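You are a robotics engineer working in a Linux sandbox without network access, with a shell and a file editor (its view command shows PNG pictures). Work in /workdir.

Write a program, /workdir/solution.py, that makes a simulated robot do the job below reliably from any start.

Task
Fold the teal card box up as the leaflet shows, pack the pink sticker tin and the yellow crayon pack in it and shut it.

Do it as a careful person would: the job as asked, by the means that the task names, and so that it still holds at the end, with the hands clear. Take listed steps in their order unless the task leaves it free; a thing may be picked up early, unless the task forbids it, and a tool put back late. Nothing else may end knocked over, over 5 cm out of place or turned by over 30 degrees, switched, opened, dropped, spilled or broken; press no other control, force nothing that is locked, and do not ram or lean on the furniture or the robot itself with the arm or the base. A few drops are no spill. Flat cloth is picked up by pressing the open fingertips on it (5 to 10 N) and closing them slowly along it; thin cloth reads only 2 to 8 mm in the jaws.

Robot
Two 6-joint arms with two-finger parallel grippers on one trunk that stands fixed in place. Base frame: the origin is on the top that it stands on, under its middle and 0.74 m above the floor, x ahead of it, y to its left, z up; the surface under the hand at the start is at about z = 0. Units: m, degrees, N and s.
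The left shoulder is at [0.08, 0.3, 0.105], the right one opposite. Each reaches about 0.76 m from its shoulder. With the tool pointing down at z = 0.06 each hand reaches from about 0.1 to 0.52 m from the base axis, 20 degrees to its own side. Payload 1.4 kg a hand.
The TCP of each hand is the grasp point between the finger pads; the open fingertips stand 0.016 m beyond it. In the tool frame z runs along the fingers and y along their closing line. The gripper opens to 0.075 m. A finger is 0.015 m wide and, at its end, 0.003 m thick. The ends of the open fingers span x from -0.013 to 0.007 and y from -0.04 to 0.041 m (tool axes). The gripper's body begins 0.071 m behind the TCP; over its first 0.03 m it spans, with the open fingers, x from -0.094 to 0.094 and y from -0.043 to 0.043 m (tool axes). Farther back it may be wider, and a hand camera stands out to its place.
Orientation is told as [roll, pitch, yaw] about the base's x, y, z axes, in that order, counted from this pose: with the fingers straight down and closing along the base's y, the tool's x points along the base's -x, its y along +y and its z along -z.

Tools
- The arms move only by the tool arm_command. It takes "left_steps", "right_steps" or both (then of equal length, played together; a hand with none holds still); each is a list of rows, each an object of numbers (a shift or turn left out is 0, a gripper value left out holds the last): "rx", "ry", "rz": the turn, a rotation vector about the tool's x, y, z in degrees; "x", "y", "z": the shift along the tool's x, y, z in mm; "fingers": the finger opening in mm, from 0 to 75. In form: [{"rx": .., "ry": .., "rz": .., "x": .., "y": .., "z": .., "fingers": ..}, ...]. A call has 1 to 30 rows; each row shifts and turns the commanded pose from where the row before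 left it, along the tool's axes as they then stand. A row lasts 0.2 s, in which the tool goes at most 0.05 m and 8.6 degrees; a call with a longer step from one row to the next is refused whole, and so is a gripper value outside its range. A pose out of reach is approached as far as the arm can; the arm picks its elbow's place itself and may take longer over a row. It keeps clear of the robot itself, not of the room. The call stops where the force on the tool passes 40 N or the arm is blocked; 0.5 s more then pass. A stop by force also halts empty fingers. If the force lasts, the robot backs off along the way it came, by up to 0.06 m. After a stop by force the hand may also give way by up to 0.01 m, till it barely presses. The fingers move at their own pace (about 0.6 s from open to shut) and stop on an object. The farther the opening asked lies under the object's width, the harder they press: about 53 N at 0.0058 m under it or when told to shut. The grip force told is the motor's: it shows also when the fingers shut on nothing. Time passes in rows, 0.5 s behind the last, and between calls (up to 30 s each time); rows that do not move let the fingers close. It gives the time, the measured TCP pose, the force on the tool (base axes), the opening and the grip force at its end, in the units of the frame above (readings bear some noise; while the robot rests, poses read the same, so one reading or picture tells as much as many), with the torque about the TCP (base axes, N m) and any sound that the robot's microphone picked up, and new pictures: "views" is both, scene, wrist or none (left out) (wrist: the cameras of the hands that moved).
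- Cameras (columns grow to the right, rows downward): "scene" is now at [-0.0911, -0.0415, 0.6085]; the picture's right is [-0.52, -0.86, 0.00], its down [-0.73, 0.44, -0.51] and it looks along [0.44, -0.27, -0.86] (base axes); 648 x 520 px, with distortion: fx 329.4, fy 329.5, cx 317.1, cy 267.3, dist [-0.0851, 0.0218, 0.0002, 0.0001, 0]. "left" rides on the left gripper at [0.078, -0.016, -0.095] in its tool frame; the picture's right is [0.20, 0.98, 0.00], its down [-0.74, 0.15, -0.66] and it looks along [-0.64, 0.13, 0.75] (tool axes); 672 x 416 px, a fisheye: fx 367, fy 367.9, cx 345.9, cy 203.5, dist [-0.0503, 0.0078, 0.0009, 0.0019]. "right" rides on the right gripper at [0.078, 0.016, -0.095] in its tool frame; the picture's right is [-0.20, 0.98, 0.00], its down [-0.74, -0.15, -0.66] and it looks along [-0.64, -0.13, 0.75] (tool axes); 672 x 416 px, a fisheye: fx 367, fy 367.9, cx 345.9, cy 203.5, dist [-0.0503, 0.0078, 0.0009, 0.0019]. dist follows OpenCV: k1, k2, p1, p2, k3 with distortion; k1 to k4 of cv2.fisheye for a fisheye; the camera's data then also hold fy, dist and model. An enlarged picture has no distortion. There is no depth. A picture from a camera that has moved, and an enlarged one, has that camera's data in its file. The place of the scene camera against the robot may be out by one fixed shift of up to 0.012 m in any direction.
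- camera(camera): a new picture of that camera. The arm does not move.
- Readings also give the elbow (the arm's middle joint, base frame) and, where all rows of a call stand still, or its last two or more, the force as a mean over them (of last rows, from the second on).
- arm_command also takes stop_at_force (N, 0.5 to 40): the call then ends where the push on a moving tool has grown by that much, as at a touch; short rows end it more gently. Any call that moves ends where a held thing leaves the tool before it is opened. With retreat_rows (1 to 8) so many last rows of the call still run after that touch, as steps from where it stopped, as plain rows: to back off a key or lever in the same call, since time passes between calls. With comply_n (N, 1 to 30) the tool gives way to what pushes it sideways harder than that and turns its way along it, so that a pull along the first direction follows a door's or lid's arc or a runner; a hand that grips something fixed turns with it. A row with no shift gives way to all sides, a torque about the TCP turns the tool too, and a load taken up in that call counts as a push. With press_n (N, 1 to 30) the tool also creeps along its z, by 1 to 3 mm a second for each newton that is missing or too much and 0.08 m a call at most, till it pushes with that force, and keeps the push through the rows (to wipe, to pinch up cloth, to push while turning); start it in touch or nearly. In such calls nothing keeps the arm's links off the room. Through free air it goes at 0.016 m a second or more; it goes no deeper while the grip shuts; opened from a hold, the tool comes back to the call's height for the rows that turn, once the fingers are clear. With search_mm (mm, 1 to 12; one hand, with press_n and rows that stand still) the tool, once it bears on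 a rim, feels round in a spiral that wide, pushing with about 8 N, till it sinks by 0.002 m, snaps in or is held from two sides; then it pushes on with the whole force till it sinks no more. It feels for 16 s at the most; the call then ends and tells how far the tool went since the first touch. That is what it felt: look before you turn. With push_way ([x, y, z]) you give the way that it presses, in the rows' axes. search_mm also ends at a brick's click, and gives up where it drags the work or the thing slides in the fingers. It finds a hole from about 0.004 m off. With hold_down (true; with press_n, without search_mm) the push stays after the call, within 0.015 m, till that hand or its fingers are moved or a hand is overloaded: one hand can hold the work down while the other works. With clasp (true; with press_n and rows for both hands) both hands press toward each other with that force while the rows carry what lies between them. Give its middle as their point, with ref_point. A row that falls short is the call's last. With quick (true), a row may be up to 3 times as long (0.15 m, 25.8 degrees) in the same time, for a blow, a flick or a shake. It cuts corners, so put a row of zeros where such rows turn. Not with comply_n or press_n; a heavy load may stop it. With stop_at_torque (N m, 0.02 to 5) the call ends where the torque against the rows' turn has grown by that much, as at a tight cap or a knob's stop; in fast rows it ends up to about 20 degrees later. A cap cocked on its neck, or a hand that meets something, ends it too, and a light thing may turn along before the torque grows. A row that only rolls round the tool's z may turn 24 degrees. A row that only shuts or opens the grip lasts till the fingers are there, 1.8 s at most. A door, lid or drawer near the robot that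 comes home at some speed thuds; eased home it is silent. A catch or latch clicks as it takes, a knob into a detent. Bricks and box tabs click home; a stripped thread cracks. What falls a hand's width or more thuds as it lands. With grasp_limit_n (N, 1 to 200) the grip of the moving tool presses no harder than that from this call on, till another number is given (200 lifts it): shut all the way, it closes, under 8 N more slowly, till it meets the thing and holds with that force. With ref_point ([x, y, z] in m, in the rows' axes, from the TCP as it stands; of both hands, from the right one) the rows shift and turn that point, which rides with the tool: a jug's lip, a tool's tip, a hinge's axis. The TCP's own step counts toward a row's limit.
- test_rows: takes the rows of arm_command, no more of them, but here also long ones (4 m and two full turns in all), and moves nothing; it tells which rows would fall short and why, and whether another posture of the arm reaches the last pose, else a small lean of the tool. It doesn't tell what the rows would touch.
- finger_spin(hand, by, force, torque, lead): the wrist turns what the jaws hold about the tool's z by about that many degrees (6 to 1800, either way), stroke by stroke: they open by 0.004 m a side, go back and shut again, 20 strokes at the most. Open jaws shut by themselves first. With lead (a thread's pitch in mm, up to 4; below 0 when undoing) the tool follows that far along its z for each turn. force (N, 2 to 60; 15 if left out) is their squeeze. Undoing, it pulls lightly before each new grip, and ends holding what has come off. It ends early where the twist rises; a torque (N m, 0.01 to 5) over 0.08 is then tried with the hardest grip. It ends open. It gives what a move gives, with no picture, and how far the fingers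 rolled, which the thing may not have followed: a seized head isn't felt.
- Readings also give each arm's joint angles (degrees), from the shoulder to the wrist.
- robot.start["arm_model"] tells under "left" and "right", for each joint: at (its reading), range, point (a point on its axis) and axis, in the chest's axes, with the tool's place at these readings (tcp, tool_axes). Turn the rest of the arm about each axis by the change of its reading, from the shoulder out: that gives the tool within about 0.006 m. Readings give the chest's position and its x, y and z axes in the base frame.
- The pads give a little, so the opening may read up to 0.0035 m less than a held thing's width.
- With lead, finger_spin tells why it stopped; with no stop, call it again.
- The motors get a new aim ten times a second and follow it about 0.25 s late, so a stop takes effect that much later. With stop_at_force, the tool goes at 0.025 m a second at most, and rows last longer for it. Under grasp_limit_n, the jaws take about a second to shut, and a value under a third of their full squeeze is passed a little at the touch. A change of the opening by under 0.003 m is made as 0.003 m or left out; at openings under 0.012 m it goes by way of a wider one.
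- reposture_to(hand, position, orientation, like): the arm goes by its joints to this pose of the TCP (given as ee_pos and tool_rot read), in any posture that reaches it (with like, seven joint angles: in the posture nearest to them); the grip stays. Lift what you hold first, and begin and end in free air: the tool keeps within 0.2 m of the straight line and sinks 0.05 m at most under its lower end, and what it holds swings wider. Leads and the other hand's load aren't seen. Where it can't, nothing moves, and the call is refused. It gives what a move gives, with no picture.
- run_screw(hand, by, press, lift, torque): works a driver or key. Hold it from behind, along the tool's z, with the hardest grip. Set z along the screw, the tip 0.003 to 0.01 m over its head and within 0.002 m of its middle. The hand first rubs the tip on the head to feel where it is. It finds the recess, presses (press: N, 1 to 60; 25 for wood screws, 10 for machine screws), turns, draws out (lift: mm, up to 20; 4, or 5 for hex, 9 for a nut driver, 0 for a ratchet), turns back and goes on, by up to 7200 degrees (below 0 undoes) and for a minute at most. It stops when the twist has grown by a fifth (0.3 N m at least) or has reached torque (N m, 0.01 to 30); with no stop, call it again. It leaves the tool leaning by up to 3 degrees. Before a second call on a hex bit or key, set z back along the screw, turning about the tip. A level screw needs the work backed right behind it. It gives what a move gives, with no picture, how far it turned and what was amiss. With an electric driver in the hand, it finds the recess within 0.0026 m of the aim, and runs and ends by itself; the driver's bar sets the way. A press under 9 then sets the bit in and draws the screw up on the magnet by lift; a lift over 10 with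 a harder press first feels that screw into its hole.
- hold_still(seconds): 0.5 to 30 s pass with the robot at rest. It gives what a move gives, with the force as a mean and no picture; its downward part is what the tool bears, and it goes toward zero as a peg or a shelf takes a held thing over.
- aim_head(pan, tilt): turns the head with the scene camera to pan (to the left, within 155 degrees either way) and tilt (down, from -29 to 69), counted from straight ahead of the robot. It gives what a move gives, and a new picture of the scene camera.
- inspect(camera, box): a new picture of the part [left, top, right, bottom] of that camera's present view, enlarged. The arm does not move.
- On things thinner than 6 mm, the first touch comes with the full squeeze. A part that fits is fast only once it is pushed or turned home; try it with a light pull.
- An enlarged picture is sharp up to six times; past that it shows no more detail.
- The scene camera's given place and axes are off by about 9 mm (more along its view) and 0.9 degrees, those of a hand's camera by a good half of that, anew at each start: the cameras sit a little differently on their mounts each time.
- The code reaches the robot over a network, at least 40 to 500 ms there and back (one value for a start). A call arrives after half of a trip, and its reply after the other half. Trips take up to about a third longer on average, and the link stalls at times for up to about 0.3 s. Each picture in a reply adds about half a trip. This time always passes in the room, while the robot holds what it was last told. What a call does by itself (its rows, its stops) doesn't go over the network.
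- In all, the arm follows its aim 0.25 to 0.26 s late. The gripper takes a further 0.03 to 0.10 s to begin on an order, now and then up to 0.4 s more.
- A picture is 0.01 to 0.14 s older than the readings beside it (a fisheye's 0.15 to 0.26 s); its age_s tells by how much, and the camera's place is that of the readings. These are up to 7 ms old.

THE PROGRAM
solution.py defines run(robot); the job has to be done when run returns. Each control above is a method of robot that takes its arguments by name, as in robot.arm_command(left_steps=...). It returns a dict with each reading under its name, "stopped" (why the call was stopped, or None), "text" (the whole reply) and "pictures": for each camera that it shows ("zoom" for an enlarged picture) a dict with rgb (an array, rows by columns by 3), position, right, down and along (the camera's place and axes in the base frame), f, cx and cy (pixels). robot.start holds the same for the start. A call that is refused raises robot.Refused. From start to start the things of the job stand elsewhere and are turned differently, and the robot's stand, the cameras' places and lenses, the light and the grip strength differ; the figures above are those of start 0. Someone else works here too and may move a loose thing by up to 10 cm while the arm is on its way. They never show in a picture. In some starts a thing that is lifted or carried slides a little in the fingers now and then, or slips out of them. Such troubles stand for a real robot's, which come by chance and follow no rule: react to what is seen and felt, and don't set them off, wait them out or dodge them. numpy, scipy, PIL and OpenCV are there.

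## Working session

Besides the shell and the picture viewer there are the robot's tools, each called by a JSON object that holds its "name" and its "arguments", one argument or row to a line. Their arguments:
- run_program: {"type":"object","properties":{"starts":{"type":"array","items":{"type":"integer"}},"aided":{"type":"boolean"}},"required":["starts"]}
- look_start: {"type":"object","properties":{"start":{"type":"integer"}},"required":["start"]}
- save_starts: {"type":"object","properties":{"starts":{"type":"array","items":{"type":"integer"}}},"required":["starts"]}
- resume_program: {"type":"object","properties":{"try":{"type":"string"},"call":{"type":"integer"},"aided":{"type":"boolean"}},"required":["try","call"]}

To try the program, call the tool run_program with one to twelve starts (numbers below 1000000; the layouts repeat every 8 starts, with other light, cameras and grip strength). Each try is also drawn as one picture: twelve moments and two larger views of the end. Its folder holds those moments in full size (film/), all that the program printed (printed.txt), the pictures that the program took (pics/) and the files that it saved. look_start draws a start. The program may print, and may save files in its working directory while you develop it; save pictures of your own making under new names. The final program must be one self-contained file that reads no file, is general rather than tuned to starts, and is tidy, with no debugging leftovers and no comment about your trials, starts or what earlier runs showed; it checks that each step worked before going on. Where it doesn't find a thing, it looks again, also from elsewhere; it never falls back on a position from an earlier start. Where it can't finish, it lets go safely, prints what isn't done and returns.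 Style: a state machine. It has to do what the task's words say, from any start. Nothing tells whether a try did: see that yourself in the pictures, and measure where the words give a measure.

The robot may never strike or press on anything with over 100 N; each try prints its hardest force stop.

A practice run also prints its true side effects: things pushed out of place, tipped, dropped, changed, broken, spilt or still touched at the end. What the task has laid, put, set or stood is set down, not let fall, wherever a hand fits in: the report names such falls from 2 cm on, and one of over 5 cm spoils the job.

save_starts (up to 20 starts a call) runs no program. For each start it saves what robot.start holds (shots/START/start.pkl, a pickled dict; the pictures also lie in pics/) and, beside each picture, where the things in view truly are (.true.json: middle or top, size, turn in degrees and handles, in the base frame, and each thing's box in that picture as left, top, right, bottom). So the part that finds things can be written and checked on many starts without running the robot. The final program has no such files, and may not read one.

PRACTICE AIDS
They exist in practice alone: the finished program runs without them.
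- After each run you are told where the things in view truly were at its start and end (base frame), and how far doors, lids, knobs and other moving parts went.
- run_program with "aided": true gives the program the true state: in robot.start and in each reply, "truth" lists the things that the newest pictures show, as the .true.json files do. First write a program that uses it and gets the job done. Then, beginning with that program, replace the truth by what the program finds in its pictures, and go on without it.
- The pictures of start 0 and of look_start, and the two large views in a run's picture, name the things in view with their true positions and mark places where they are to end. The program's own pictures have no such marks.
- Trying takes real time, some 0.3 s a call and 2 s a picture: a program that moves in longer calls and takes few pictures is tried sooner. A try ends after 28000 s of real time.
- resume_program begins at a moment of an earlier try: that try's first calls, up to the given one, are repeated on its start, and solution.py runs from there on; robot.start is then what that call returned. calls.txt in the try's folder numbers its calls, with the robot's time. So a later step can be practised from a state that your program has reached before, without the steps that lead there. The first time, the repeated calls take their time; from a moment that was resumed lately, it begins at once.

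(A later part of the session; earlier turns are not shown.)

```bash
cd /workdir && sed -n 1,300p src/e_strokes.py
```

```text
# ---------------------------------------------------------------- the strokes

def sprung(angle):
    """Where a crease comes to rest after it was bent this far."""
    return 0.58 * (angle - 15.5)


class LiftEdge(Stroke):
    """Pinch a flat panel between its edge and a fingertip behind its crease, and roll it up a little."""
    DIP, PUSH = -3.0, 22

    def __init__(self, box, name, places):
        self.name, self.behind = name, 4.0 if name == "inner wall" else 66 - EDGE[name]
        self.crease = box.changed(HOME).crease(name)
        super().__init__(box, [(abs(x - np.mean(places)) * 0.04 + abs(tilt) * 0.4 + (45 - roll) * 0.4,
                                [self.pose(x, tilt, flip, lean) for lean in (self.DIP, roll)], (x, tilt, flip, roll))
                               for x in places for tilt in (0, -10, 10) for flip in FLIPS for roll in (45, 33)], WIDE, family(name))

    def pose(self, x, tilt, flip, lean):
        return fingertip(self.crease @ shift(x, -self.behind, CARD / 2) @ spin("x", lean) @ spin("y", tilt), flip, WIDE / 2)

    def level(self, arm, axis):
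        """Lean the pressed hand until its load has just passed to the finger on the card, the other still by the table."""
        def lean(angle):
            pivot = shift(*carry(arm.aim(), [0, 0, TIP]))
            arm.play([pivot @ twist(np.r_[axis * angle, 0, 0, 0]) @ inverse(pivot) @ arm.aim()] * 3, press_n=self.PUSH)

        def on_card():
            return arm.torque() @ axis < -0.25

        for step, wanted in (-1.5, False), (1.0, True):
            for _ in range(9):
                if on_card() == wanted:
                    break
                lean(step)

    def do(self, job, arm, settings, holds):
        x, tilt, flip, roll = settings
        landing, pivot = job.box.place @ self.pose(x, tilt, flip, self.DIP), job.box.place @ self.crease
        arm.travel(shift(z=35) @ landing, job.room(), WIDE)
        job.register(arm)
        arm.move([shift(z=20) @ landing, shift(z=5) @ landing])
        arm.stay(7, press_n=self.PUSH)
        self.level(arm, pivot[:3, 0])
        arm.stay(4, 0, press_n=self.PUSH, grasp_limit_n=14)
        show(arm, "pinch", job.box.place @ self.crease)
        pivot[:3, 3] = carry(arm.aim(), [0, -flip * arm.gap() / 2, TIP])
        angles = np.arange(4, roll - self.DIP + 1, 4)
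        arm.play([pivot @ shift(0, -min((angle / 12) ** 2, 11), np.interp(angle, [0, 14, 36], [0, 2, 0])) @ spin("x", angle)
                  @ inverse(pivot) @ arm.aim() for angle in angles], list(arm.gap() - np.where(angles > 25, 8.5, 5)))
        show(arm, "roll", job.box.place @ self.crease)
        arm.stay(2, WIDE, grasp_limit_n=200)
        arm.rise(35)


class FoldOver(Stroke):
    """Hook a pad under a panel's raised edge and lay the panel over, farther than it is to stay, since it springs back.

    shape: for the panel and those that rise with it, the creases' angles at a few stations of the stroke.
    """

    def __init__(self, box, name, places, shape, force, spots, touched=()):
        self.name, self.home, self.depth, self.force = name, box.changed(HOME), EDGE[name], force
        self.root = self.home.changed(folds=dict.fromkeys(shape, 0)).frames()[name]
        stations = np.array([[box.folds[panel], *angles] for panel, angles in shape.items()])
        self.angles = np.linspace(stations[:, 0].sum(), stations[:, -1].sum(), 21)
        folds = [{panel: np.interp(angle, stations.sum(0), row) for panel, row in zip(shape, stations)} for angle in self.angles]
        self.frames = [inverse(self.root) @ self.home.changed(folds=fold).frames()[name] for fold in folds]
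        self.under = min(13.0, carry(self.frames[0], [0, self.depth, 0])[2])
        ways = [(abs(x - np.mean(places)) * 0.03 + abs(tilt) * 0.2 + (30 + lean) * 0.45,
                 [self.pose(x, lean, tilt, flip, i) for i in range(0, 21, 5)], (x, lean, tilt, flip))
                for x in places for lean in (-30, -22, -15) for tilt in (-25, -12, 0, 12, 25) for flip in FLIPS]
        super().__init__(box, ways, 36.0, (*shape, *touched), [Press(spots)], folds[15])

    def pad(self, x, lean, i, bite=0.0):
        """Where the outer fingertip is aimed at the stroke's i-th step.

        The edge sticks to the pad, so the hand has to take it over the top of its arc: it aims a little high, and in by bite.
        """
        angle = self.angles[i]
        aim = bite * np.array([0, -np.interp(angle, [90, 130], [1, 0]), np.interp(angle + -lean, [40, 70, 100, 120], [0, 0.4, 0.4, 0])])
        if angle < 90 + lean:
            return carry(self.frames[i], [x, self.depth, -CARD / 2]) + carry(spin("x", lean), aim - self.under * UP)
        return carry(self.frames[i], [x, self.depth - 13, -CARD / 2]) + carry(spin("x", lean), aim)

    def pose(self, x, lean, tilt, flip, i, bite=0.0):
        lean = np.interp(self.angles[i], [85, 155], [lean, min(lean / 2, -8)])
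        return fingertip(self.root @ shift(*self.pad(x, lean, i, bite)) @ spin("x", lean) @ spin("y", tilt), flip, -18.0)

    def do(self, job, arm, settings, holds):
        place, root = job.box.place, job.box.place @ self.root
        start, down = place @ self.pose(*settings, 0, -4), -(root @ spin("x", settings[1]))[:3, 2]
        arm.travel(shift(z=20) @ shift(*-15 * down) @ start, job.room(), self.gap)
        self.holds[0].take(job, arm.other(), holds[0])
        job.register(arm)
        arm.move([shift(*-back * down) @ start for back in (20, 7)])
        arm.stay(6, press_n=3, push=down)
        show(arm, "landed", root)
        sunk = np.clip((arm.pose() - start)[:3, 3] @ down, -9, 9) - np.clip(-arm.force() @ down / 2.2 - 1, 0, 2.5)
        P("   error", round((arm.pose() - start)[:3, 3] @ down, 1), round(sunk, 1))
        place = shift(*sunk * down) @ place
        arm.move([place @ self.pose(*settings, 0, bite) for bite in (-4, 0, 4, 8, 8)])
        show(arm, "hooked", root)
        arm.move([place @ self.pose(*settings, i, 8) for i in range(1, 21)])
        show(arm, "over", root)
        if self.force:
            arm.stay(10, press_n=self.force)
            show(arm, "press", root)
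        arm.move([place @ self.pose(*settings, i) for i in range(20, 0, -1) if self.angles[i] > 50])
        arm.rise(35)


class RollInnerWall(Stroke):
    """Lead the inner wall over the ears with one finger while the other backs the front wall, and squeeze it home.

    The front wall is kept short of upright: past that it would lever the ears in under the inner wall.
    """
    name = "inner wall"
    # The three creases' angles, the inner fingertip's distance from the last of them, and the hand's lean.
    FREE = ((58, 2, 14, 32, 20), (76, 3, 15, 41, 20), (91, 8, 18, 46, 20), (92, 18, 25, 46, 20), (93, 30, 33, 46, 20),
            (93, 40, 44, 47, 20), (92, 45, 53, 48, 18))
    BACKED = ((90, 50, 62, 49, 14), (90, 54, 70, 49, 9), (90, 58, 80, 48, 4), (90, 64, 88, 46, 0))

    def __init__(self, box):
        self.home = box.changed(HOME)
        ways = [(abs(x) * 0.05 + abs(tilt) * 0.2, [self.path(x, tilt, flip)[i][0] for i in (0, 2, 5, 8, 11)], (x, tilt, flip))
                for x in (-45, -20, 0, 20, 45) for tilt in (-24, -12, 0, 12, 24) for flip in FLIPS]
        super().__init__(box, ways, 50.0, (*FRONT, "left front ear", "right front ear"), [Clamp(box), Seat()],
                         dict(zip(FRONT, (90, 40, 40))))

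    def path(self, x, tilt, flip):
        """The hand's poses and openings."""
        stations = [(carry(self.home.frames()["inner wall"], [0, 34, -42]), 20, 40)]
        for station in self.FREE + self.BACKED:
            *angles, reach, lean = station
            if station in self.FREE:
                angles[1:] = np.maximum(angles[1:], [self.home.folds[name] for name in FRONT[1:]])
            tip = carry(self.home.changed(folds=dict(zip(FRONT, angles))).frames()["inner wall"], [0, reach, -CARD / 2])
            tip[1] -= np.interp(sum(angles), [120, 190], [3, 0])
            wall, closing = self.home.changed(folds={"front wall": angles[0]}).frames()["front wall"], spin("x", lean)[:3, 1]
            gap = (carry(inverse(wall), tip)[2] + CARD / 2) / (closing @ wall[:3, 2]) if station in self.BACKED else WIDE
            stations.append((tip, lean, gap))
        return [(fingertip(shift(x, *tip[1:]) @ spin("x", lean) @ spin("y", tilt), flip, -gap / 2), gap) for tip, lean, gap in stations]

    def do(self, job, arm, settings, holds):
        path = [(job.box.place @ pose, gap) for pose, gap in self.path(*settings)]
        arm.travel(shift(z=35) @ path[0][0], job.room(), path[0][1])
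        self.holds[0].take(job, arm.other(), holds[0])
        job.register(arm)
        arm.move([shift(z=30) @ path[0][0], path[0][0]])
        poses, gaps = [], []
        for (a, gap_a), (b, gap_b) in zip(path, path[1:]):
            steps = between(a, b, 6, 4)
            poses += steps
            gaps += list(np.linspace(gap_a, gap_b, len(steps) + 1)[1:])
        arm.play(poses, gaps)
        show(arm, "down")
        arm.play([shift(*job.box.place[:3, 1] * (5 - path[-1][1] / 2)) @ arm.aim()] * 6, 0, grasp_limit_n=40)
        show(arm, "squeezed")
        clamp, seat, other = *self.holds, arm.other()
        clamp.leave(other)
        job.box, clicks = job.box.changed(folds=dict.fromkeys(FRONT, 90)), job.rig.clicks
        seat.take(job, other, holds[1])
        for _ in range(3):
            seat.push(other, 20)
            if arm.gap() > 12:
                raise Hitch("the inner wall has not gone down")
            arm.stay(2, 0, grasp_limit_n=8)
            for _ in range(2):
                if job.rig.clicks == clicks:
                    seat.push(other, 30)
            if job.rig.clicks > clicks:
                break
            seat.push(other, 6)
            arm.stay(3, 0, grasp_limit_n=200)
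        arm.stay(2, 30, grasp_limit_n=200)
        if job.rig.clicks < clicks + 2:
            seat.push(other, 30)
        arm.back_off(60)


class TurnEar(Stroke):
    """Sweep an ear round with one finger while the other passes outside its side wall, and pinch the two together.

    An ear that has not come in yet is first turned between the pads, since a push would only tip its wall over.
    """
    RADIUS, ROUND, TURN = 37.0, 150.0, 100.0

    def __init__(self, box, name, pinch, spots):
        self.name, self.pinch, self.home, turned = name, pinch, box.changed(HOME), box.folds[name] > 40
        self.crease = box.changed(HOME, {PANELS[name][0]: 87}).crease(name)
        self.up, self.first = np.sign(self.crease[2, 0]), (box.folds[name] if turned else sprung(self.TURN)) - 28
        sweeps = {way: [self.station(*way, self.first)[0] @ shift(z=-30)] + [self.station(*way, angle)[0] for angle in np.linspace(self.first, self.ROUND, 4)]
                  for way in itertools.product((-24, -12, 0, 12, 24), FLIPS)}
        turns = {None: []} if turned else {way: [self.held(*way, angle) for angle in (box.folds[name], 30, 65, self.TURN)]
                                           for way in itertools.product((-12, 0, 12, 24), FLIPS)}
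        ways = [(abs(sweep[0]) * 0.15 + (abs(turn[0] - 6) * 0.12 if turn else 0), turns[turn] + sweeps[sweep], (turn, sweep))
                for turn in turns for sweep in sweeps]
        super().__init__(box, ways, 30.0, (name, PANELS[name][0]), [Press(spots, 14)], {name: 90})

    def held(self, tilt, flip, angle):
        """The hand's pose with the ear between its pads. One that is bent back stands askew between the open fingers."""
        wall = PANELS[self.name][0]
        side = np.interp(angle - self.home.folds[self.name], [0, 40], [self.home.folds[wall], 86])
        frame = self.home.changed(folds={self.name: angle, wall: side}).frames()[self.name]
        return fingertip(frame @ shift(6 * self.up, 42, 0) @ spin("x", max(-angle, 0)) @ spin("y", 90 * self.up) @ spin("z", 90) @ spin("y", tilt), flip)

    def station(self, tilt, flip, angle, gap=None):
        """The hand's pose and opening with the ear at that angle."""
        along, inward = carry(spin("x", angle), [0, self.RADIUS, 0])[1:]
        inner = inward - np.interp(angle, [0, 90, 150], [9.5, 4, -1.5])
        inner, outer = (inner, min(inner, np.interp(angle, [120, 150], [-20, -8]))) if gap is None else (gap - CARD / 2, -CARD / 2)
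        middle = shift(7 * self.up, along + 8 * math.sin(math.radians(angle)), (inner + outer) / 2)
        return fingertip(self.crease @ middle @ spin("y", 90 * self.up) @ spin("z", 90) @ spin("y", tilt), flip), inner - outer

    def do(self, job, arm, settings, holds):
        turn, sweep = settings
        stations = [self.station(*sweep, angle) for angle in np.arange(self.ROUND, self.first - 8, -8)[::-1]]
        stations += [self.station(*sweep, angle, gap) for angle, gap in ((156, 22), (162, self.pinch), (162, self.pinch))]
        poses, gaps = [job.box.place @ pose for pose, _ in stations], [gap for _, gap in stations]
        if turn:
            self.turn_in(job, arm, turn, holds[0])
        arm.travel(poses[0] @ shift(z=-40), job.room(), gaps[0])
        if not turn:
            self.holds[0].take(job, arm.other(), holds[0])
        arm.move([poses[0]])
        arm.play(poses, gaps, grasp_limit_n=30)
        arm.stay(2)
        show(arm, "round")
        arm.play(poses[-3:-16:-1], gaps[-3:-16:-1], grasp_limit_n=200)
        show(arm, "back")
        arm.back_off(40)

    def turn_in(self, job, arm, way, hold):
        def held(*angles):
            return [job.box.place @ self.held(*way, angle) for angle in angles]

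        start, first = held(self.home.folds[self.name])[0], max(self.home.folds[self.name], 0)
        arm.travel(start @ shift(z=-40), job.room(), 40)
        self.holds[0].take(job, arm.other(), hold)
        job.register(arm)
        arm.move([start @ shift(z=-35), start, start, *held(first)])
        arm.stay(3, 0, grasp_limit_n=200)
        if arm.gap() > 8:
            raise Hitch("the ear is not between the pads")
        arm.play(held(*np.arange(first, self.TURN, 7), self.TURN, self.TURN))
        show(arm, "turned")
        arm.play(held(*np.linspace(self.TURN, sprung(self.TURN), 8)))
        arm.stay(2, 24)
        show(arm, "loosed")
        arm.back_off(40)
        job.box = job.box.changed(folds={self.name: sprung(self.TURN)})


def lid_stages(box, far, bend):
    """The box as its lid turns that far in all; bend: the lid's own crease at the time when the back wall stands."""
    wall, lid = (box.folds[name] for name in HINGES)
    totals = np.linspace(wall + lid, far, 21)
    walls = np.interp(totals, [wall + lid, 90 + max(bend, lid + 3)], [wall, 90])
    return [box.changed(HOME, dict(zip(HINGES, (wall, total - wall)))) for total, wall in zip(totals, walls)]


def only(box, names):
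    return box.blocks(set(PANELS) - set(names))


class LiftLid(Stroke):
    """Lead the lid up by a wing, which pivots between the pads, until a hand has room behind it."""
    FAR, THEN = 72.0, ((62, 12), (52, 22), (42, 33), (32, 43), (22, 53), (22, 42), (22, 32), (21, 24))

    def __init__(self, box):
        self.stages = lid_stages(box, self.FAR, 6) + [box.changed(HOME, dict(zip(HINGES, bent))) for bent in self.THEN]
        ways = [(abs(way[1] - 85) * 0.03 + (40 - way[2]) * 0.08 + way[3] * 0.2, [self.pose(*way, i) for i in range(0, 26, 5)], way)
                for way in itertools.product((1, -1), (70, 85, 105), (0, 10, 20, 30, 40), (0, 8, 16), FLIPS)]
        spots = [(u, v, cost) for u in (-55, 0, 55) for v, cost in ((-35, 2), (0, 0), (30, 0))]
        super().__init__(box, ways, 10.0, family("back wall"), [Press(spots)], self.stages[20].folds,
                         [only(stage, (*HINGES, "lid flap")) for stage in self.stages[::5]])

    def pose(self, side, along, lean, out, flip, i):
        """The hand comes to lean toward the front as the lid rises, and may lean out from the lid."""
        pivot = carry(self.stages[i].frames()["lid"], [side * 88.5, along, 36])
        part = min(i, 20) / 20
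        return fingertip(shift(*pivot) @ spin("x", lean * part - 7 * max(i - 25, 0)) @ spin("y", side * out * part) @ shift(z=-10) @ spin("z", 90), flip)

    def do(self, job, arm, settings, holds):
        path = [job.box.place @ self.pose(*settings, i) for i in range(len(self.stages))]
        arm.travel(path[0] @ shift(z=-45), job.room(), 36)
        self.holds[0].take(job, arm.other(), holds[0])
        job.register(arm)
        arm.move([path[0] @ shift(z=-40), path[0]])
        arm.stay(6, 0, grasp_limit_n=12)
        show(arm, "gripped")
        if arm.gap() > 8:
            raise Hitch("the wing is not between the pads")
        arm.move(path[1:21])
        show(arm, "up")
        arm.move(path[21:26])
        show(arm, "bent")
```

```bash
cd /workdir && sed -n 300,580p src/e_strokes.py
```

```text
        show(arm, "bent")
        arm.move(path[26:])
        show(arm, "back")
        arm.stay(2, 30, grasp_limit_n=200)
        arm.back_off(45)


class PushLid(Stroke):
    """Push the lid from behind until the back wall stands, while the other hand holds the box.

    The more the lid's own crease is bent already, the nearer to it the hand pushes.
    """

    def __init__(self, box):
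        self.stages = lid_stages(box, 90 + max(38, box.folds["lid"] + 6), 35)
        along = np.interp(box.folds["lid"], [27, 50], [110, 30])
        ways = [(abs(way[0]) * 0.02 + abs(way[1] - along) * 0.05 + abs(way[3]) * 0.06 + abs(way[2] - 60) * 0.02, self.key_poses_of(*way), way)
                for way in itertools.product((-45, 0, 45), along + np.array([-14, 0, 14]), (45, 60, 75, 88), (-45, -25, -12, 0, 12, 25, 45), FLIPS)]
        super().__init__(box, ways, 0.0, family("back wall"), [Brace()], self.stages[-1].folds,
                         [only(stage, family("back wall")) for stage in self.stages[::5]])

    def key_poses_of(self, *way):
        return [self.pose(*way, i, 3) for i in range(0, 21, 5)]

    def pose(self, x, along, lean, tilt, flip, i, off=0.0):
        stage = self.stages[i]
        lean = np.interp(stage.folds["back wall"] + stage.folds["lid"], [70, 136], [lean, 46])
        tip = carry(stage.frames()["lid"], [x, along, -CARD / 2 - 3 - off])
        return fingertip(shift(*tip) @ spin("x", -lean) @ spin("y", tilt), flip)

    def push(self, job, arm, settings, holds):
        arm.travel(job.box.place @ self.pose(*settings, 0, 22), job.room(), 0)
        self.holds[0].take(job, arm.other(), holds[0])
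        job.box = job.box.changed(shift(*(arm.other().pose() - holds[0])[:2, 3]) @ job.box.place)
        arm.move([job.box.place @ self.pose(*settings, i) for i in range(21)])
        show(arm, "pushed")

    def do(self, job, arm, settings, holds):
        self.push(job, arm, settings, holds)
        arm.move([job.box.place @ self.pose(*settings, i, off) for i, off in zip(range(18, -1, -3), (0, 0, 2, 5, 10, 16, 22))])


class TuckFlap(PushLid):
    """Push the lid over until its wings have entered; the other hand then takes it over by the flap and pokes that in
    behind the front wall, while the first backs the box."""
    BACK = (0, 86, 44)
    DEPTH, STATIONS = 30.0, ((57, 78), (59, 94), (62, 107), (65, 115), (66, 116), (71, 116), (75, 114))

    def __init__(self, box, deeper):
        self.over, self.deeper = max(54.0, box.folds["lid"] + 6), deeper
        super().__init__(box)
        first = self.on_flap(self.over, box.folds["lid flap"], 14)
        self.holds += [Poke([first, self.on_flap(*self.STATIONS[-1])])]

    def on_flap(self, lid, flap, off=0.0):
        return carry(self.stages[-1].changed(folds={"lid": lid, "lid flap": flap}).frames()["lid flap"], [0, self.DEPTH, -CARD - off])

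    def key_poses_of(self, *way):
        return super().key_poses_of(*way) + [self.on_lid(way, self.over), self.backing(way)]

    def on_lid(self, way, angle, off=0.0):
        pose = self.pose(*way, 20)
        return shift(*np.diff([carry(self.stages[-1].changed(folds={"lid": lid}).frames()["lid"], [0, way[1], -CARD - up])
                               for lid, up in ((self.stages[-1].folds["lid"], 0), (angle, off))], axis=0)[0]) @ pose

    def backing(self, way, behind=0.0, above=0.0):
        return fingertip(shift(*self.BACK) @ shift(0, behind, above) @ spin("x", -55) @ spin("y", np.clip(way[3], -25, 25)), way[4])

    def do(self, job, arm, settings, holds):
        other = arm.other()
        self.push(job, arm, settings, holds)
        place, poke = job.box.place, holds[1].copy()

        def poking(point):
            poke[:3, 3] = carry(place, point) - TIP * poke[:3, 2]
            return poke.copy()

        self.holds[0].leave(other)
        job.box = self.stages[-1].changed(place, {"lid": self.over})
        other.move([shift(*place[:3, 1] * -45) @ other.aim()])
        arm.move([place @ self.on_lid(settings, self.over)], step=8)
        show(arm, "over")
        other.travel(poking(self.on_flap(self.over, self.box.folds["lid flap"], 22)), job.room(), 0)
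        other.move([poking(self.on_flap(self.over + 2, self.box.folds["lid flap"] + 8))], step=8)
        show(other, "taken")
        arm.move([place @ pose for pose in (self.on_lid(settings, self.over, 18), self.backing(settings, 16, 40), self.backing(settings, 16),
                                            self.backing(settings, -3))], step=15)
        show(arm, "backing")
        bias, backing = np.zeros(3), arm.pose()
        for lid, flap in self.STATIONS:
            goal = poking(self.on_flap(max(lid, self.over + 2), flap) + [0, self.deeper - 3, 0])
            other.move([shift(*bias) @ goal], step=6)
            given = place[:3, 1] * ((arm.pose() - backing)[:3, 3] @ place[:3, 1])
            bias += goal[:3, 3] + given - other.pose()[:3, 3]
            show(other, "poke %d %d given %.1f" % (lid, flap, np.linalg.norm(given)))
        other.move([shift(*given) @ poking(self.on_flap(*self.STATIONS[-1]) + [0, -14, 0])], step=5)
        show(other, "eased")
        other.move([poking(self.on_flap(*self.STATIONS[-1]) + [0, -40, 8])], step=8)
        show(other, "left")
        arm.move([place @ self.backing(settings, 20, 5), place @ self.pose(*settings, 0, 22)])


class PressLid(Stroke):
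    """Press the lid down near its front edge until it is level, and leave toward the front, where it can't spring against the hand."""

    def __init__(self, box, deeper):
        spot = carry(box.changed(HOME).frames()["lid"], [0, 132, -CARD / 2])
        level = np.array([0, -49, 60 - deeper])
        self.path = [shift(*way - level) for way in (spot + 25 * UP, spot, level, level + 22 * UP, (0, -105, 100))]
        super().__init__(box, [(cost, self.path @ pose, pose)
                               for cost, pose in holds_at([(x, level[1], abs(x) * 0.05) for x in (-30, 0, 30)], level[2])],
                         0.0, tuple(PANELS))

    def do(self, job, arm, pose, holds):
        path = list(job.box.place @ self.path @ pose)
        arm.travel(path[0], job.room(), 0)
        arm.move(path[1:3], step=6)
        show(arm, "down")
        arm.move(path[3:], step=12)


def grips_across():
    """Ways to take a flat thing across its width, in its own frame."""
    return [(abs(tilt) * 0.15, fingertip(shift(z=0.16 * abs(tilt)) @ spin("y", tilt), flip))
            for tilt in (0, -12, 12, -24, 24, -36, 36) for flip in FLIPS]


def hover(job, arm, name, pose, gap):
    """Go to a pose over a thing, given in its frame, and make sure that it is still there; gives its place."""
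    known = job.items[name]
    arm.travel(known @ pose, job.room(), gap)
    seen = find_item(job.eyes.wrist(arm), name)
    P("   item", seen and (unplanar(seen[0]), seen[1]), unplanar(known), TRUTH[name]["centre"], TRUTH[name]["yaw"])
    if seen is None or seen[1] > 6 * CLEARLY:
        raise Hitch(f"the {name} is not under the hand")
    lying = job.items[name] = max((seen[0], seen[0] @ spin("z", 180)), key=lambda place: place[:2, 0] @ known[:2, 0])
    if np.linalg.norm((lying - known)[:2, 3]) > (25 if seen[1] < CLEARLY else 16) or abs(unplanar(inverse(known) @ lying)[2]) > 15:
        raise Hitch(f"the {name} has been moved")
    return lying


def drag(arm, start, way, force):
    """Press the shut fingertips on something that lies flat, and slide it; the hand trails its command."""
    arm.move([shift(z=4) @ start])
    arm.stay(6, press_n=force)
    arm.move([shift(*(way + 11 * unit(way))) @ arm.aim()], step=8, press_n=force)
    arm.move([shift(*(25 * UP - 11 * unit(way))) @ arm.aim()], step=8)


class Slide(Stroke):
    """Slide a thing over the table."""

    def __init__(self, box, name, lying, way):
        self.name, self.way = name, way
        stations = np.array([shift(*way * part + 14 * UP) @ lying for part in (0, 0.25, 0.5, 1)])
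        super().__init__(box, [(cost, stations @ pose, pose) for cost, pose in holds_at([(0, 0, 0), (0, 12, 3), (0, -12, 3)], ITEMS[name][2])],
                         0.0, ())

    def key_poses(self, place):
        return self.poses

    def do(self, job, arm, pose, holds):
        lying = hover(job, arm, self.name, shift(z=55) @ pose, WIDE)
        arm.move([shift(z=height) @ lying @ pose for height in (55, 50, 45, 40)], 0)
        drag(arm, lying @ pose, self.way, 4)
        job.items[self.name] = shift(*self.way) @ lying


class Pack(Stroke):
    """Take a thing across its width and set it down on the box's floor."""
    GRIP = 25

    def __init__(self, box, name, lying, goals):
        self.name, self.lying = name, lying
        super().__init__(box, [(cost + extra, [shift(z=height) @ end @ grip for height in (75, 3)], (grip, end))
                               for cost, grip in grips_across() for extra, goal in goals for end in (goal, goal @ spin("z", 180))],
                         64.0, SIDES)

    def key_poses(self, place):
        taken = np.array([[shift(z=height) @ self.lying @ grip for height in (65, 20)] for grip, _ in self.settings])
        return np.concatenate([taken, place @ self.poses], 1)

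    def do(self, job, arm, settings, holds):
        grip, end = settings
        lying = self.take(job, arm, grip)
        try:
            self.bring(job, arm, shift(z=85) @ job.box.place @ end @ grip)
            job.register(arm, needed=False)
        except Hitch:
            if self.is_held(arm):
                self.bring(job, arm, shift(z=75) @ lying @ grip)
                self.set_down(job, arm, lying, grip)
            raise
        self.set_down(job, arm, job.box.place @ end, grip)

    def take(self, job, arm, grip):
        lying = hover(job, arm, self.name, shift(z=65) @ grip, WIDE)
        arm.move([shift(z=height) @ lying @ grip for height in (35, 35, 8)])
        arm.stay(5, press_n=3)
        show(arm, "down", lying)
        if (arm.pose() - lying @ grip)[2, 3] > 9:
            raise Hitch(f"the fingers are not beside the {self.name}")
        arm.play([shift(z=4) @ arm.aim()] * 7, 0, grasp_limit_n=self.GRIP)
        show(arm, "gripped", lying)
        self.check_grip(arm)
        arm.loaded = True
        del job.items[self.name]
        arm.rise(70)
        return lying

    def bring(self, job, arm, pose):
        self.check_grip(arm)
        arm.travel(pose, Room([(frame, half + 25) for frame, half in job.room().blocks], job.rig.offsets))
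        self.check_grip(arm)

    def set_down(self, job, arm, place, grip):
        arm.move([shift(z=height) @ place @ grip for height in (75, 75, 14)])
        arm.stay(7, press_n=3)
        show(arm, "set")
        arm.play([shift(z=2) @ arm.aim()] * 2, ITEMS[self.name][1] + 11, grasp_limit_n=200)
        job.items[self.name], arm.loaded = place, False
        arm.rise(80)

    def is_held(self, arm):
        return abs(arm.gap() - ITEMS[self.name][1]) < 8

    def check_grip(self, arm):
        if not self.is_held(arm):
            raise Hitch(f"the {self.name} is not in the hand")


def glide(start, goal, count):
    """Places of the box on the way from start to goal, both included."""
    x, y, _ = unplanar(start)
    change = np.r_[goal[:2, 3] - start[:2, 3], unplanar(inverse(start) @ goal)[2]]
    return [planar(*(np.r_[x, y, unplanar(start)[2]] + part * change)) for part in np.linspace(0, 1, count)]


class Drag(Stroke):
    """Slide the flat card with fingertips pressed on its base."""

    def __init__(self, box, goal):
        self.goal = goal
        moves = inverse(box.place) @ np.array(glide(box.place, goal, 3))
        super().__init__(box, [(cost, moves @ pose, pose) for cost, pose in holds_at([(0, 0, 0), (0, 55, 0), (55, 0, 1), (55, 55, 1), (0, -50, 1)])],
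                         0.0, ())

    def do(self, job, arm, pose, holds):
        start = job.box.place @ pose
        arm.travel(shift(z=30) @ start, job.room(), 0)
        drag(arm, start, (self.goal - job.box.place)[:3, 3], 6)


class Carry(Stroke):
    """Slide and turn the box, held by a wall that stands."""

    def __init__(self, box, goal, walls):
        self.goal = goal
        moves = inverse(box.place) @ np.array(glide(box.place, goal, 5))
        super().__init__(box, [(cost, [shift(z=35) @ grip, *(moves @ grip), shift(z=35) @ moves[-1] @ grip], grip)
                               for cost, grip in grips_on(box, walls)], 36.0, tuple(PANELS))

    def do(self, job, arm, grip, holds):
        start = job.box.place @ grip
        arm.travel(start @ shift(z=-45), job.room(), self.gap)
        job.register(arm)
        arm.move([start @ shift(z=-40), start])
        arm.stay(3, 0, grasp_limit_n=20)
        show(arm, "gripped")
        if arm.gap() > 8:
            raise Hitch("the wall is not between the pads")
        arm.move([shift(z=1.5) @ place @ grip for place in glide(job.box.place, self.goal, 7)], step=12, turn=4)
        arm.move([shift(*(arm.aim() - arm.pose())[:2, 3]) @ arm.aim()])
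        arm.stay(2, self.gap, grasp_limit_n=200)
        arm.back_off(45)
```

```bash
cd /workdir && cat src/a_geom.py
```

```text
import collections
import contextlib
import functools
import itertools
import math
import re

import cv2
import numpy as np
from scipy import optimize
from scipy.spatial import ConvexHull, cKDTree
from scipy.spatial.transform import Rotation

HANDS = ("left", "right")
OTHER = {"left": "right", "right": "left"}
CHANCE = np.random.default_rng(0)


# ---------------------------------------------------------------- frames (4 x 4, mm, degrees)

def shift(x=0.0, y=0.0, z=0.0):
    frame = np.eye(4)
    frame[:3, 3] = x, y, z
    return frame


def spin(axis, angle):
    i, j = {"x": (1, 2), "y": (2, 0), "z": (0, 1)}[axis]
    c, s = math.cos(math.radians(angle)), math.sin(math.radians(angle))
    frame = np.eye(4)
    frame[i, i], frame[i, j], frame[j, i], frame[j, j] = c, -s, s, c
    return frame


def twist(vector):
    """Frame from a rotation vector and a shift."""
    frame = shift(*vector[3:6])
    frame[:3, :3] = cv2.Rodrigues(np.radians(vector[:3]))[0]
    return frame


def untwist(frame):
    return np.r_[Rotation.from_matrix(frame[:3, :3]).as_rotvec(degrees=True), frame[:3, 3]]


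def inverse(frame):
    out = np.eye(4)
    out[:3, :3] = frame[:3, :3].T
    out[:3, 3] = -out[:3, :3] @ frame[:3, 3]
    return out


def carry(frame, points):
    return np.asarray(points, float) @ frame[:3, :3].T + frame[:3, 3]


def planar(x, y, yaw):
    return shift(x, y) @ spin("z", yaw)


def unplanar(frame):
    return np.array([frame[0, 3], frame[1, 3], math.degrees(math.atan2(frame[1, 0], frame[0, 0]))])


def between(a, b, step, turn):
    """Poses from a (left out) to b, at most step mm and turn degrees apart."""
    change = untwist(inverse(a) @ b)
    count = math.ceil(max(np.linalg.norm(change[3:]) / step, np.linalg.norm(change[:3]) / turn, 0.5) - 1e-6)
    return [a @ twist(change * (i + 1) / count) for i in range(count)]


def unit(vector):
    return vector / (np.linalg.norm(vector, axis=-1, keepdims=True) + 1e-12)


def dot(a, b):
    return (a * b).sum(-1)


def cross(a, b):
    return a[..., [1, 2, 0]] * b[..., [2, 0, 1]] - a[..., [2, 0, 1]] * b[..., [1, 2, 0]]


# ---------------------------------------------------------------- the arms

FOOT = {"left": np.array([60.0, 300.0, 0.0]), "right": np.array([60.0, -300.0, 0.0])}
SHOULDER_OUT, SHOULDER_UP = 20.0, 105.0
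UPPER_ARM, FOREARM, WRIST_LINK, ELBOW_BEND = 264.0, 252.2, 73.9, math.radians(13.76)
WRIST_IN_TOOL = np.array([-44.1, 0.0, -166.5])
JOINT_RANGE = np.array([[-148, 148], [-88, 118], [29, 175], [-88, 88], [-88, 88], [-118, 118]], float)
UP = np.array([0.0, 0.0, 1.0])
DOWN = np.diag([-1.0, 1.0, -1.0, 1.0])
TIP = 16.0
WIDE = 75.0


def arm_plane(azimuth):
    c, s = np.cos(azimuth), np.sin(azimuth)
    return np.stack([c, s, 0 * c], -1), np.stack([-s, c, 0 * c], -1)


def joints_for(hand, pose):
    """Joint angles for one tool pose or a stack of them."""
    x, z = pose[..., :3, 0], pose[..., :3, 2]
    wrist = pose[..., :3, 3] + pose[..., :3, :3] @ WRIST_IN_TOOL - FOOT[hand]
    azimuth = np.arctan2(wrist[..., 1], wrist[..., 0])
    out, side = arm_plane(azimuth)
    pitch = np.arctan2(dot(z, out), z[..., 2]) % (2 * np.pi)
    normal = out * np.cos(pitch)[..., None] - UP * np.sin(pitch)[..., None]
    reach = dot(wrist, out) - SHOULDER_OUT - WRIST_LINK * np.sin(pitch)
    height = wrist[..., 2] - SHOULDER_UP - WRIST_LINK * np.cos(pitch)
    elbow = np.arccos(np.clip((reach ** 2 + height ** 2 - UPPER_ARM ** 2 - FOREARM ** 2) / (2 * UPPER_ARM * FOREARM), -1, 1))
    shoulder = np.arctan2(reach, height) - np.arctan2(FOREARM * np.sin(elbow), UPPER_ARM + FOREARM * np.cos(elbow))
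    return np.degrees(np.stack([azimuth, shoulder, elbow + ELBOW_BEND, pitch - shoulder - elbow - ELBOW_BEND,
                                np.arcsin(np.clip(dot(z, side), -1, 1)),
                                np.arctan2(dot(x, cross(z, normal)), dot(x, normal))], -1))


def chain(hand, joints):
    """Tool pose, and for upper arm, forearm and wrist link the root, the direction and the inward normal."""
    q = np.radians(joints)[..., None]
    out, side = arm_plane(q[..., 0, 0])
    q2, q3, q4, q5, q6 = (q[..., i, :] for i in range(1, 6))
    root, links = FOOT[hand] + out * SHOULDER_OUT + UP * SHOULDER_UP, []
    for length, angle in (UPPER_ARM, q2), (FOREARM, q2 + q3 - ELBOW_BEND), (WRIST_LINK, q2 + q3 + q4):
        along, normal = out * np.sin(angle) + UP * np.cos(angle), out * np.cos(angle) - UP * np.sin(angle)
        links.append(np.stack([root, along, normal], -2))
        root = root + length * along
    z = along * np.cos(q5) + side * np.sin(q5)
    x = normal * np.cos(q6) + cross(z, normal) * np.sin(q6)
    pose = np.zeros(z.shape[:-1] + (4, 4))
    pose[..., :3, :3] = np.stack([x, cross(z, x), z], -1)
    pose[..., :3, 3] = root - pose[..., :3, :3] @ WRIST_IN_TOOL
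    pose[..., 3, 3] = 1.0
    return pose, links


def pose_at(hand, joints):
    return chain(hand, joints)[0]


def within_range(hand, joints):
    """These joint angles, or those within their ranges that bring the fingertips nearest to the same pose."""
    low, high = (JOINT_RANGE + [1.3, -1.3]).T
    if ((low <= joints) & (joints <= high)).all():
        return joints
    wanted = inverse(pose_at(hand, joints) @ shift(z=TIP))
    return optimize.least_squares(lambda angles: untwist(wanted @ pose_at(hand, angles) @ shift(z=TIP)) * [1.5, 1.5, 0.5, 1, 1, 1],
                                  np.clip(joints, low + 0.1, high - 0.1), bounds=(low, high), max_nfev=30).x


def joint_room(joints):
    return np.minimum(joints - JOINT_RANGE[:, 0], JOINT_RANGE[:, 1] - joints).min(-1)


# Balls that cover the robot, the radius last: x, y from the pad, z for a finger; x, y, z for the left hand; along and inward for a link.
FINGER_BALLS = np.array([[0, 2, 11, 5], [-2, 3, 2, 7], [-6, 4, -9, 9], [-18, 5, -14, 8], [-6, 8, -27, 12], [-30, 8, -30, 12],
                         [-8, 13, -48, 15], [-35, 13, -50, 15], [-60, 13, -54, 13]], float)
HAND_BALLS = np.array([[x, y, -78, 17] for x in (-80, -44, -8) for y in (-30, 0, 30)]
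                      + [[-44, 0, -105, 32], [-44, 0, -135, 32], [15, -5, -95, 12], [48, -10, -100, 12], [85, -17, -104, 22]], float)
LINK_BALLS = [np.array([[0, 0, 42], [55, 0, 42], [110, 0, 38], [165, 0, 38], [215, 0, 40], [264, 0, 48]], float),
              np.array([[40, -45, 40], [95, -40, 36], [150, -30, 34], [200, -18, 34], [252, 0, 38]], float),
              np.array([[37, -25, 36], [74, 0, 36], [74, -45, 34]], float)]
FINGER_COUNT = 2 * len(FINGER_BALLS)
HAND_COUNT = FINGER_COUNT + len(HAND_BALLS)
BALL_RADII = np.concatenate([FINGER_BALLS[:, 3], FINGER_BALLS[:, 3], HAND_BALLS[:, 3], *(link[:, 2] for link in LINK_BALLS)])


def hand_balls(poses, gap, camera_side):
    finger = FINGER_BALLS[:, :3] + [0, gap / 2, 0]
    local = np.vstack([finger, finger * [1, -1, 1], HAND_BALLS[:, :3] * np.where(HAND_BALLS[:, :1] > 0, [1, camera_side, 1], 1)])
    return local @ poses[..., :3, :3].swapaxes(-1, -2) + poses[..., None, :3, 3]


def balls(hand, joints, gap):
    """Centres of the balls that cover an arm, for a stack of joint angles."""
    pose, links = chain(hand, joints)
    return np.concatenate([hand_balls(pose, gap, 1 if hand == "left" else -1)]
                          + [link[:, :1] + cover[:, :2] @ link[:, 1:] for link, cover in zip(links, LINK_BALLS)], 1)


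def fingertip(frame, flip, offset=0.0):
    """Tool pose with the fingers along the frame's -z, closing along its y, their middle offset along y from its origin."""
    return frame @ shift(0, offset, TIP) @ spin("z", 0 if flip > 0 else 180) @ DOWN


# ---------------------------------------------------------------- the box

# Each panel has a frame on its crease: x along the crease, y out over the panel, z off its inner face.
# name: (parent, crease middle x, y, direction, outline)
def mirrored(half):
    return half + [(-x, y) for x, y in half[::-1]]


def ear(way):
    return [(way * x, y) for x, y in [(-25.6, 0), (-25.6, 60.4), (17.5, 60.4), (27.7, 40.5), (27.7, 0)]]


def wing(way):
    return [(way * x, y) for x, y in [(-71, 0), (-68.9, 9.5), (-61.9, 19.6), (-50.6, 29.7), (-34.8, 39.8), (-15.4, 49.4),
                                      (49.9, 49.4), (69.4, 0)]]


SIDE = mirrored([(79.5, 0), (79.5, 58.2)])
PANELS = {
    "base": (None, 0, 0, 0, mirrored([(91.5, -81.5), (91.5, 81.5)])),
    "right side": ("base", 91.5, 0, -90, SIDE),
    "left side": ("base", -91.5, 0, 90, SIDE),
    "right front ear": ("right side", 77.9, 28.7, -90, ear(-1)),
    "right back ear": ("right side", -77.9, 28.7, 90, ear(1)),
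    "left front ear": ("left side", -77.9, 28.7, 90, ear(1)),
    "left back ear": ("left side", 77.9, 28.7, -90, ear(-1)),
    "front wall": ("base", 0, -81.4, 180, mirrored([(93.3, 0), (93.3, 58)])),
    "wall top": ("front wall", 0, 58, 0, mirrored([(88.7, 0), (88.7, 6.8)])),
    "inner wall": ("wall top", 0, 6.8, 0, mirrored([(88.8, 0), (86, 56.5), (68, 56.5), (66.4, 59.5), (34.6, 59.5), (32.6, 56.5)])),
    "back wall": ("base", 0, 81.6, 0, mirrored([(92, 0), (92, 58.2)])),
    "lid": ("back wall", 0, 58.2, 0, mirrored([(87.9, 0), (87.9, 153.2)])),
    "right lid wing": ("lid", 87.9, 77, -90, wing(-1)),
    "left lid wing": ("lid", -87.9, 77, 90, wing(1)),
    "lid flap": ("lid", 0, 153.2, 0, mirrored([(82.5, 0), (70.8, 49.6)])),
}
SIDES = ("right side", "left side")
EARS = ("right back ear", "left back ear", "right front ear", "left front ear")
FRONT = ("front wall", "wall top", "inner wall")
HINGES = ("back wall", "lid")
LID_PARTS = ("right lid wing", "left lid wing", "lid flap")
LID_SWING = [dict(zip(HINGES, angles)) for angles in ((0, 0), (20, 20), (37, 16), (45, 35), (51, 54), (70, 45), (88, 37), (88, 58), (88, 76), (89, 91))]
CARD = 3.0
HOME = np.eye(4)
CREASE = {name: shift(x, y) @ spin("z", way) for name, (_, x, y, way, _) in PANELS.items()}
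OUTLINE = {name: np.array(panel[4], float) for name, panel in PANELS.items()}
EDGE = {name: outline[:, 1].max() for name, outline in OUTLINE.items()} | {"inner wall": 56.5}


class Box:
    """Where the box lies and how far each crease is folded."""

    def __init__(self, place, folds=None):
        self.place = place
        self.folds = dict.fromkeys(PANELS, 0.0) | (folds or {})

    def changed(self, place=None, folds=None):
        return Box(self.place if place is None else place, self.folds | (folds or {}))

    def frames(self):
        frames = {None: self.place @ shift(z=CARD / 2)}
        for name, panel in PANELS.items():
            frames[name] = frames[panel[0]] @ CREASE[name] @ spin("x", self.folds[name])
        del frames[None]
        return frames

    def crease(self, name):
        """The panel's frame as it would be with its own crease flat."""
        return self.frames()[name] @ spin("x", -self.folds[name])

    def edge_height(self, name):
        return carry(self.frames()[name], [0, EDGE[name], -CARD / 2])[2]

    def corners(self):
        return {name: carry(frame, np.c_[OUTLINE[name], np.zeros(len(OUTLINE[name]))]) for name, frame in self.frames().items()}

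    def blocks(self, skip=(), flat_too=False):
        """The panels that stand up from the table, as (frame, half sizes)."""
        out, corners = [], self.corners()
        for name, frame in self.frames().items():
            if name not in skip and (flat_too or corners[name][:, 2].max() > 6):
                low, high = OUTLINE[name].min(0), OUTLINE[name].max(0)
                out.append((frame @ shift(*(low + high) / 2), np.r_[(high - low) / 2, CARD / 2]))
        return out


# ---------------------------------------------------------------- keeping clear

MAST_ROOM, MAST_LEAN = 48.0, 0.1
FOOT_PLATE = np.array([48.0, 112.0, 48.0])
IS_LINK = np.arange(len(BALL_RADII)) >= HAND_COUNT
GUARDED_RADII = BALL_RADII + np.r_[np.zeros(len(BALL_RADII) - 2), 4, 9]
ARM_ROOM = (GUARDED_RADII[:, None] + GUARDED_RADII + np.where(IS_LINK[:, None] | IS_LINK, 24.0, 10.0)).astype(np.float32)


def squares_apart(these, those):
    return np.maximum(dot(these, these)[..., None] + dot(those, those)[..., None, :] - 2 * these @ those.swapaxes(-1, -2), 0)


def arms_apart(mine, theirs):
    """Least distance between each of a stack of one arm's covers and one cover of the other arm."""
    return (np.sqrt(squares_apart(mine, theirs)) - ARM_ROOM).min((1, 2, 3))


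class Room:
    """What an arm keeps clear of: blocks (frame, half sizes), the table, the robot's body and the other arm."""

    def __init__(self, blocks, offsets, other=None):
        self.blocks, self.offsets, self.other = blocks, offsets, other
        self.frames = np.array([inverse(frame)[:3] for frame, _ in blocks], np.float32).reshape(-1, 3, 4).transpose(1, 2, 0)
        self.halves = np.array([half for _, half in blocks], np.float32).reshape(-1, 3).T

    def including(self, blocks, other=None):
        return Room(self.blocks + blocks, self.offsets, other)

    def distances(self, points):
        """From each point to each block."""
        flat = points.reshape(-1, 3).astype(np.float32)
        outside = [np.abs(flat @ row[:3] + row[3]) - half for row, half in zip(self.frames, self.halves)]
        distances = np.sqrt(sum(np.maximum(part, 0) ** 2 for part in outside)) + np.minimum(functools.reduce(np.maximum, outside), 0)
        return distances.reshape(*points.shape[:-1], len(self.blocks))

    def distance(self, points):
        return self.distances(points).min(-1, initial=np.inf)

    def covers(self, hand, joints, gap):
        """For each row of joint angles, the arm's balls as they lie and as the robot, which guards itself, reads them."""
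        joints = np.atleast_2d(joints)
        return np.stack([balls(hand, joints, gap), balls(hand, joints - self.offsets[hand], gap)], 1)

    def joint_room(self, hand, joints):
        return np.minimum(joint_room(joints) + 1, joint_room(joints - self.offsets[hand]))

    def clearances(self, hand, joints, gap, touching=False):
        """For each row of joint angles, the least distance from each thing; with touching, the fingers may meet the table."""
        covers = self.covers(hand, joints, gap)
        true, read = covers[:, 0], covers[:, 1]
        height = true[..., 2] + np.where(np.arange(len(BALL_RADII)) < FINGER_COUNT, 100.0 * touching, 0.0)
        body, grip = np.hypot(read[..., 0] + MAST_LEAN * read[..., 2], read[..., 1]) - MAST_ROOM, read[:, :HAND_COUNT]
        own = np.sqrt(squares_apart(read[:, HAND_COUNT:HAND_COUNT + 5], grip).min(1)) - 66
        foot = np.linalg.norm(np.maximum(np.abs(grip - FOOT[hand]) - FOOT_PLATE, 0), axis=-1)
        body[:, :HAND_COUNT] = np.min([body[:, :HAND_COUNT], own, foot], 0)
        return np.column_stack([(np.dstack([self.distances(true), height, body]) - BALL_RADII[:, None]).min(1), 4 * self.joint_room(hand, joints)]
                               + ([] if self.other is None else [arms_apart(covers, self.other)]))

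    def clearance(self, hand, joints, gap, touching=False):
        return self.clearances(hand, joints, gap, touching).min(1)


def joint_line(a, b, step=2.5):
    return np.linspace(a, b, int(np.abs((b - a) * [1.3, 1.3, 1, 0.7, 0.7, 0.5]).max() / step) + 2)


def find_way(room, hand, start, goal, gap, want):
    """Joint angles that lead from start to goal clear of the room, or None."""
    ends = np.array([start, goal])
    at_ends = np.minimum(room.clearances(hand, ends, gap) - 1.5, want)

    def free(a, b):
        line = joint_line(a, b)
        away = np.abs(line[:, None] - ends).max(-1)[..., None]
        return ((room.clearances(hand, line, gap) >= np.minimum(want, (at_ends + 0.6 * np.maximum(away - 2, 0)).min(1))).all()
                and np.abs(joints_for(hand, pose_at(hand, line)) - line).max() < 1)

    def shortened(way):
        out, i = [way[0]], 0
        while i < len(way) - 1:
            i = next((j for j in range(len(way) - 1, i + 1, -1) if free(way[i], way[j])), i + 1)
            out.append(way[i])
        return out

    if free(start, goal):
        return [start, goal]
    for rise in (40, 80, 140):
        lifted = np.clip(joints_for(hand, shift(z=rise) @ pose_at(hand, ends)), JOINT_RANGE[:, 0] + 7, JOINT_RANGE[:, 1] - 7)
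        way = [start, *lifted, goal]
        if all(free(a, b) for a, b in zip(way, way[1:])):
            return shortened(way)
    sides = np.array([shift(*way) for way in itertools.product((-45, 0, 45), (-45, 0, 45), (0, 45))])
    trees = [[[end]] + [[end, near] for near in joints_for(hand, sides @ pose_at(hand, end)) if free(end, near)] for end in ends]
    low = np.maximum(ends.min(0) - [35, 45, 45, 60, 50, 40], JOINT_RANGE[:, 0] + 4)
    high = np.minimum(ends.max(0) + [35, 15, 30, 30, 50, 40], JOINT_RANGE[:, 1] - 4)
    for turn in range(1200):
        mine, theirs = trees[turn % 2], trees[1 - turn % 2]
        target = CHANCE.uniform(low, high)
        branch = min(mine, key=lambda way: np.linalg.norm(way[-1] - target))
        target = branch[-1] + unit(target - branch[-1]) * CHANCE.uniform(8, 45)
        if free(branch[-1], target):
            mine.append(branch + [target])
            nearest = min(theirs, key=lambda way: np.linalg.norm(way[-1] - target))
            if free(target, nearest[-1]):
                way = mine[-1] + nearest[::-1]
                return shortened(way if turn % 2 == 0 else way[::-1])
    return None
```

```bash
cd /workdir && cat dev/dryall.sh dev/m.sh dev/l.sh dev/oo.sh dev/st.sh; cat dev/dead.py; ls dev
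```

```text
#!/bin/bash
# dryall.sh SEED [layouts]
cd /workdir; seed=$1; shift; for l in ${@:-0 1 2 3 4 5 6 7}; do echo $l; done | OMP_NUM_THREADS=1 OPENBLAS_NUM_THREADS=1 xargs -P2 -I{} sh -c "dev/py.sh dev/dry.py 060_start{} - $seed > /tmp/dry_{}.txt 2>&1"
for l in ${@:-0 1 2 3 4 5 6 7}; do tr -d '\n' < /tmp/dry_$l.txt | sed -E "s/060_start/L/; s/LiftEdge/LE/g; s/FoldOver/FO/g; s/TurnEar/TE/g; s/Carry lid/C/g; s/Drag lid/D/g; s/ (side|ear|wall)//g; s/RollInnerWall inner/RIW/g; s/Lid lid/Lid/g; s/Flap lid/Flap/; s/ (pink sticker|yellow crayon)//g; s/lid wing/w/g; s/\.[0-9]//g; s/, 'play:[0-9]*'//g; s/; +/;/g; s/  +/ /g; s/WARN //g; s/[]['\"]//g" | cut -c1-1100; echo; done
#!/bin/bash
cd /workdir; cat src/a_geom.py src/b_rig.py src/c_sight.py src/d_plan.py src/e_strokes.py src/f_job.py dev/truth.py "$@" > solution.py; python3 -m py_compile solution.py
#!/bin/bash
# l.sh RUN [width]: the whole log, compact
cd /workdir; cat runs/$1_start*/out.txt | grep -v "^    [a-z~^]" | sed -E 's/array|np.float64//g; s/ +/ /g; s/\[ /[/g' | cut -c1-${2:-170}
#!/bin/bash
# oo.sh RUNNUM [width] [extra regex to drop] : short logs of a batch
cd /workdir; for d in runs/$1_start*; do echo "== $d"; grep -v -E "^   (${3:-hold|gripped|back|round|pinch|roll|over|error|landed|hooked}|  \.)|^(mount|solve|leaflet|pink|yellow)|^    |^  File|^Traceback" $d/out.txt | sed -E 's/array|np.float64//g; s/ at \[/ [/; s/\| STATE/S/; s/ err \[[^]]*\]//; s/ +/ /g; s/\[ /[/g; s/\. / /g; s/\.\]/]/g; s/ call [0-9]+//; s/stopped in row/row/; s/the force on the tool passed its limit at//; s/\(the readings.*//' | cut -c1-${2:-150}; done
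#!/bin/bash
# st.sh RUN N : embed that run's state_N.pkl
cd /workdir; echo "STATE='$(base64 -w0 runs/$1/state_$2.pkl)'" >> solution.py
from v import *
import solution as S
for l in sys.argv[1:]:
    run,n,place,folds,items,packed,loose,strokes=pickle.load(open('/tmp/dead_%s.pkl'%l,'rb'))
    b,_=fake(run,n); del _; b.box=Box(place,folds); b.items=items; b.packed=packed
    x,y,yaw=unplanar(place); print('L',l,'at',unplanar(place),[type(s).__name__ for s in strokes],'room',b.room_for_box([place])[0].round(),'items',[unplanar(p).round() for p in items.values()],'leaf',unplanar(b.leaflet).round())
    walls=[w for w in SIDES if 65<folds[w]<110]; rows=[]
    for dx,dy,t in itertools.product(range(-140,141,20),range(-280,281,40),range(-90,91,15)):
        g=planar(x+dx,y+dy,yaw+t)
        if not(140<x+dx<440 and abs(y+dy)<380): continue
        b.items={}; r0=b.room_for_box([g]).min()
        if r0<14: b.items=items; continue
        b.items=items; r1=b.room_for_box([g]).min()
        if r1<14: b.items={}
        sc=min(s.best(g,b.around,0)[0] for s in strokes); b.items=items
        if sc>0:
            rp=b.room_for_box(glide(place,g,12)).min(); c=Carry(b.box,g,walls).best(place,b.around,-12)[0]
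            rows.append((x+dx,y+dy,yaw+t,sc,r1,rp,c))
    R=np.array(rows).reshape(-1,7); print('  good',len(R),'free of items',(R[:,4]>=14).sum(),'path ok',(R[:,5]>=14).sum(),'carry ok',((R[:,5]>=14)&(R[:,6]>0)).sum())
    print(R[np.argsort(-np.minimum(R[:,3],12)-np.minimum(R[:,5],14))][:6].round().astype(int).tolist())
    if len(R): print('  ranges',R[:,:3].min(0),R[:,:3].max(0))
cam.py
dead.py
dry.py
dryall.sh
e1.py
e10.py
e11.py
e2.py
e3.py
e4.py
e5.py
e6.py
e7.py
e8.py
e9.py
ed.py
full.py
kin.py
kin2.py
l.sh
lib0.py
lib1.py
lib2.py
m.sh
mk.sh
mont.py
o.sh
off.py
oo.sh
p1.py
p2.py
py.sh
st.sh
t.py
t1.py
t2.py
t3.py
t4.py
t5.py
t6.py
t7.py
truth.py
v.py
vis0.py
```

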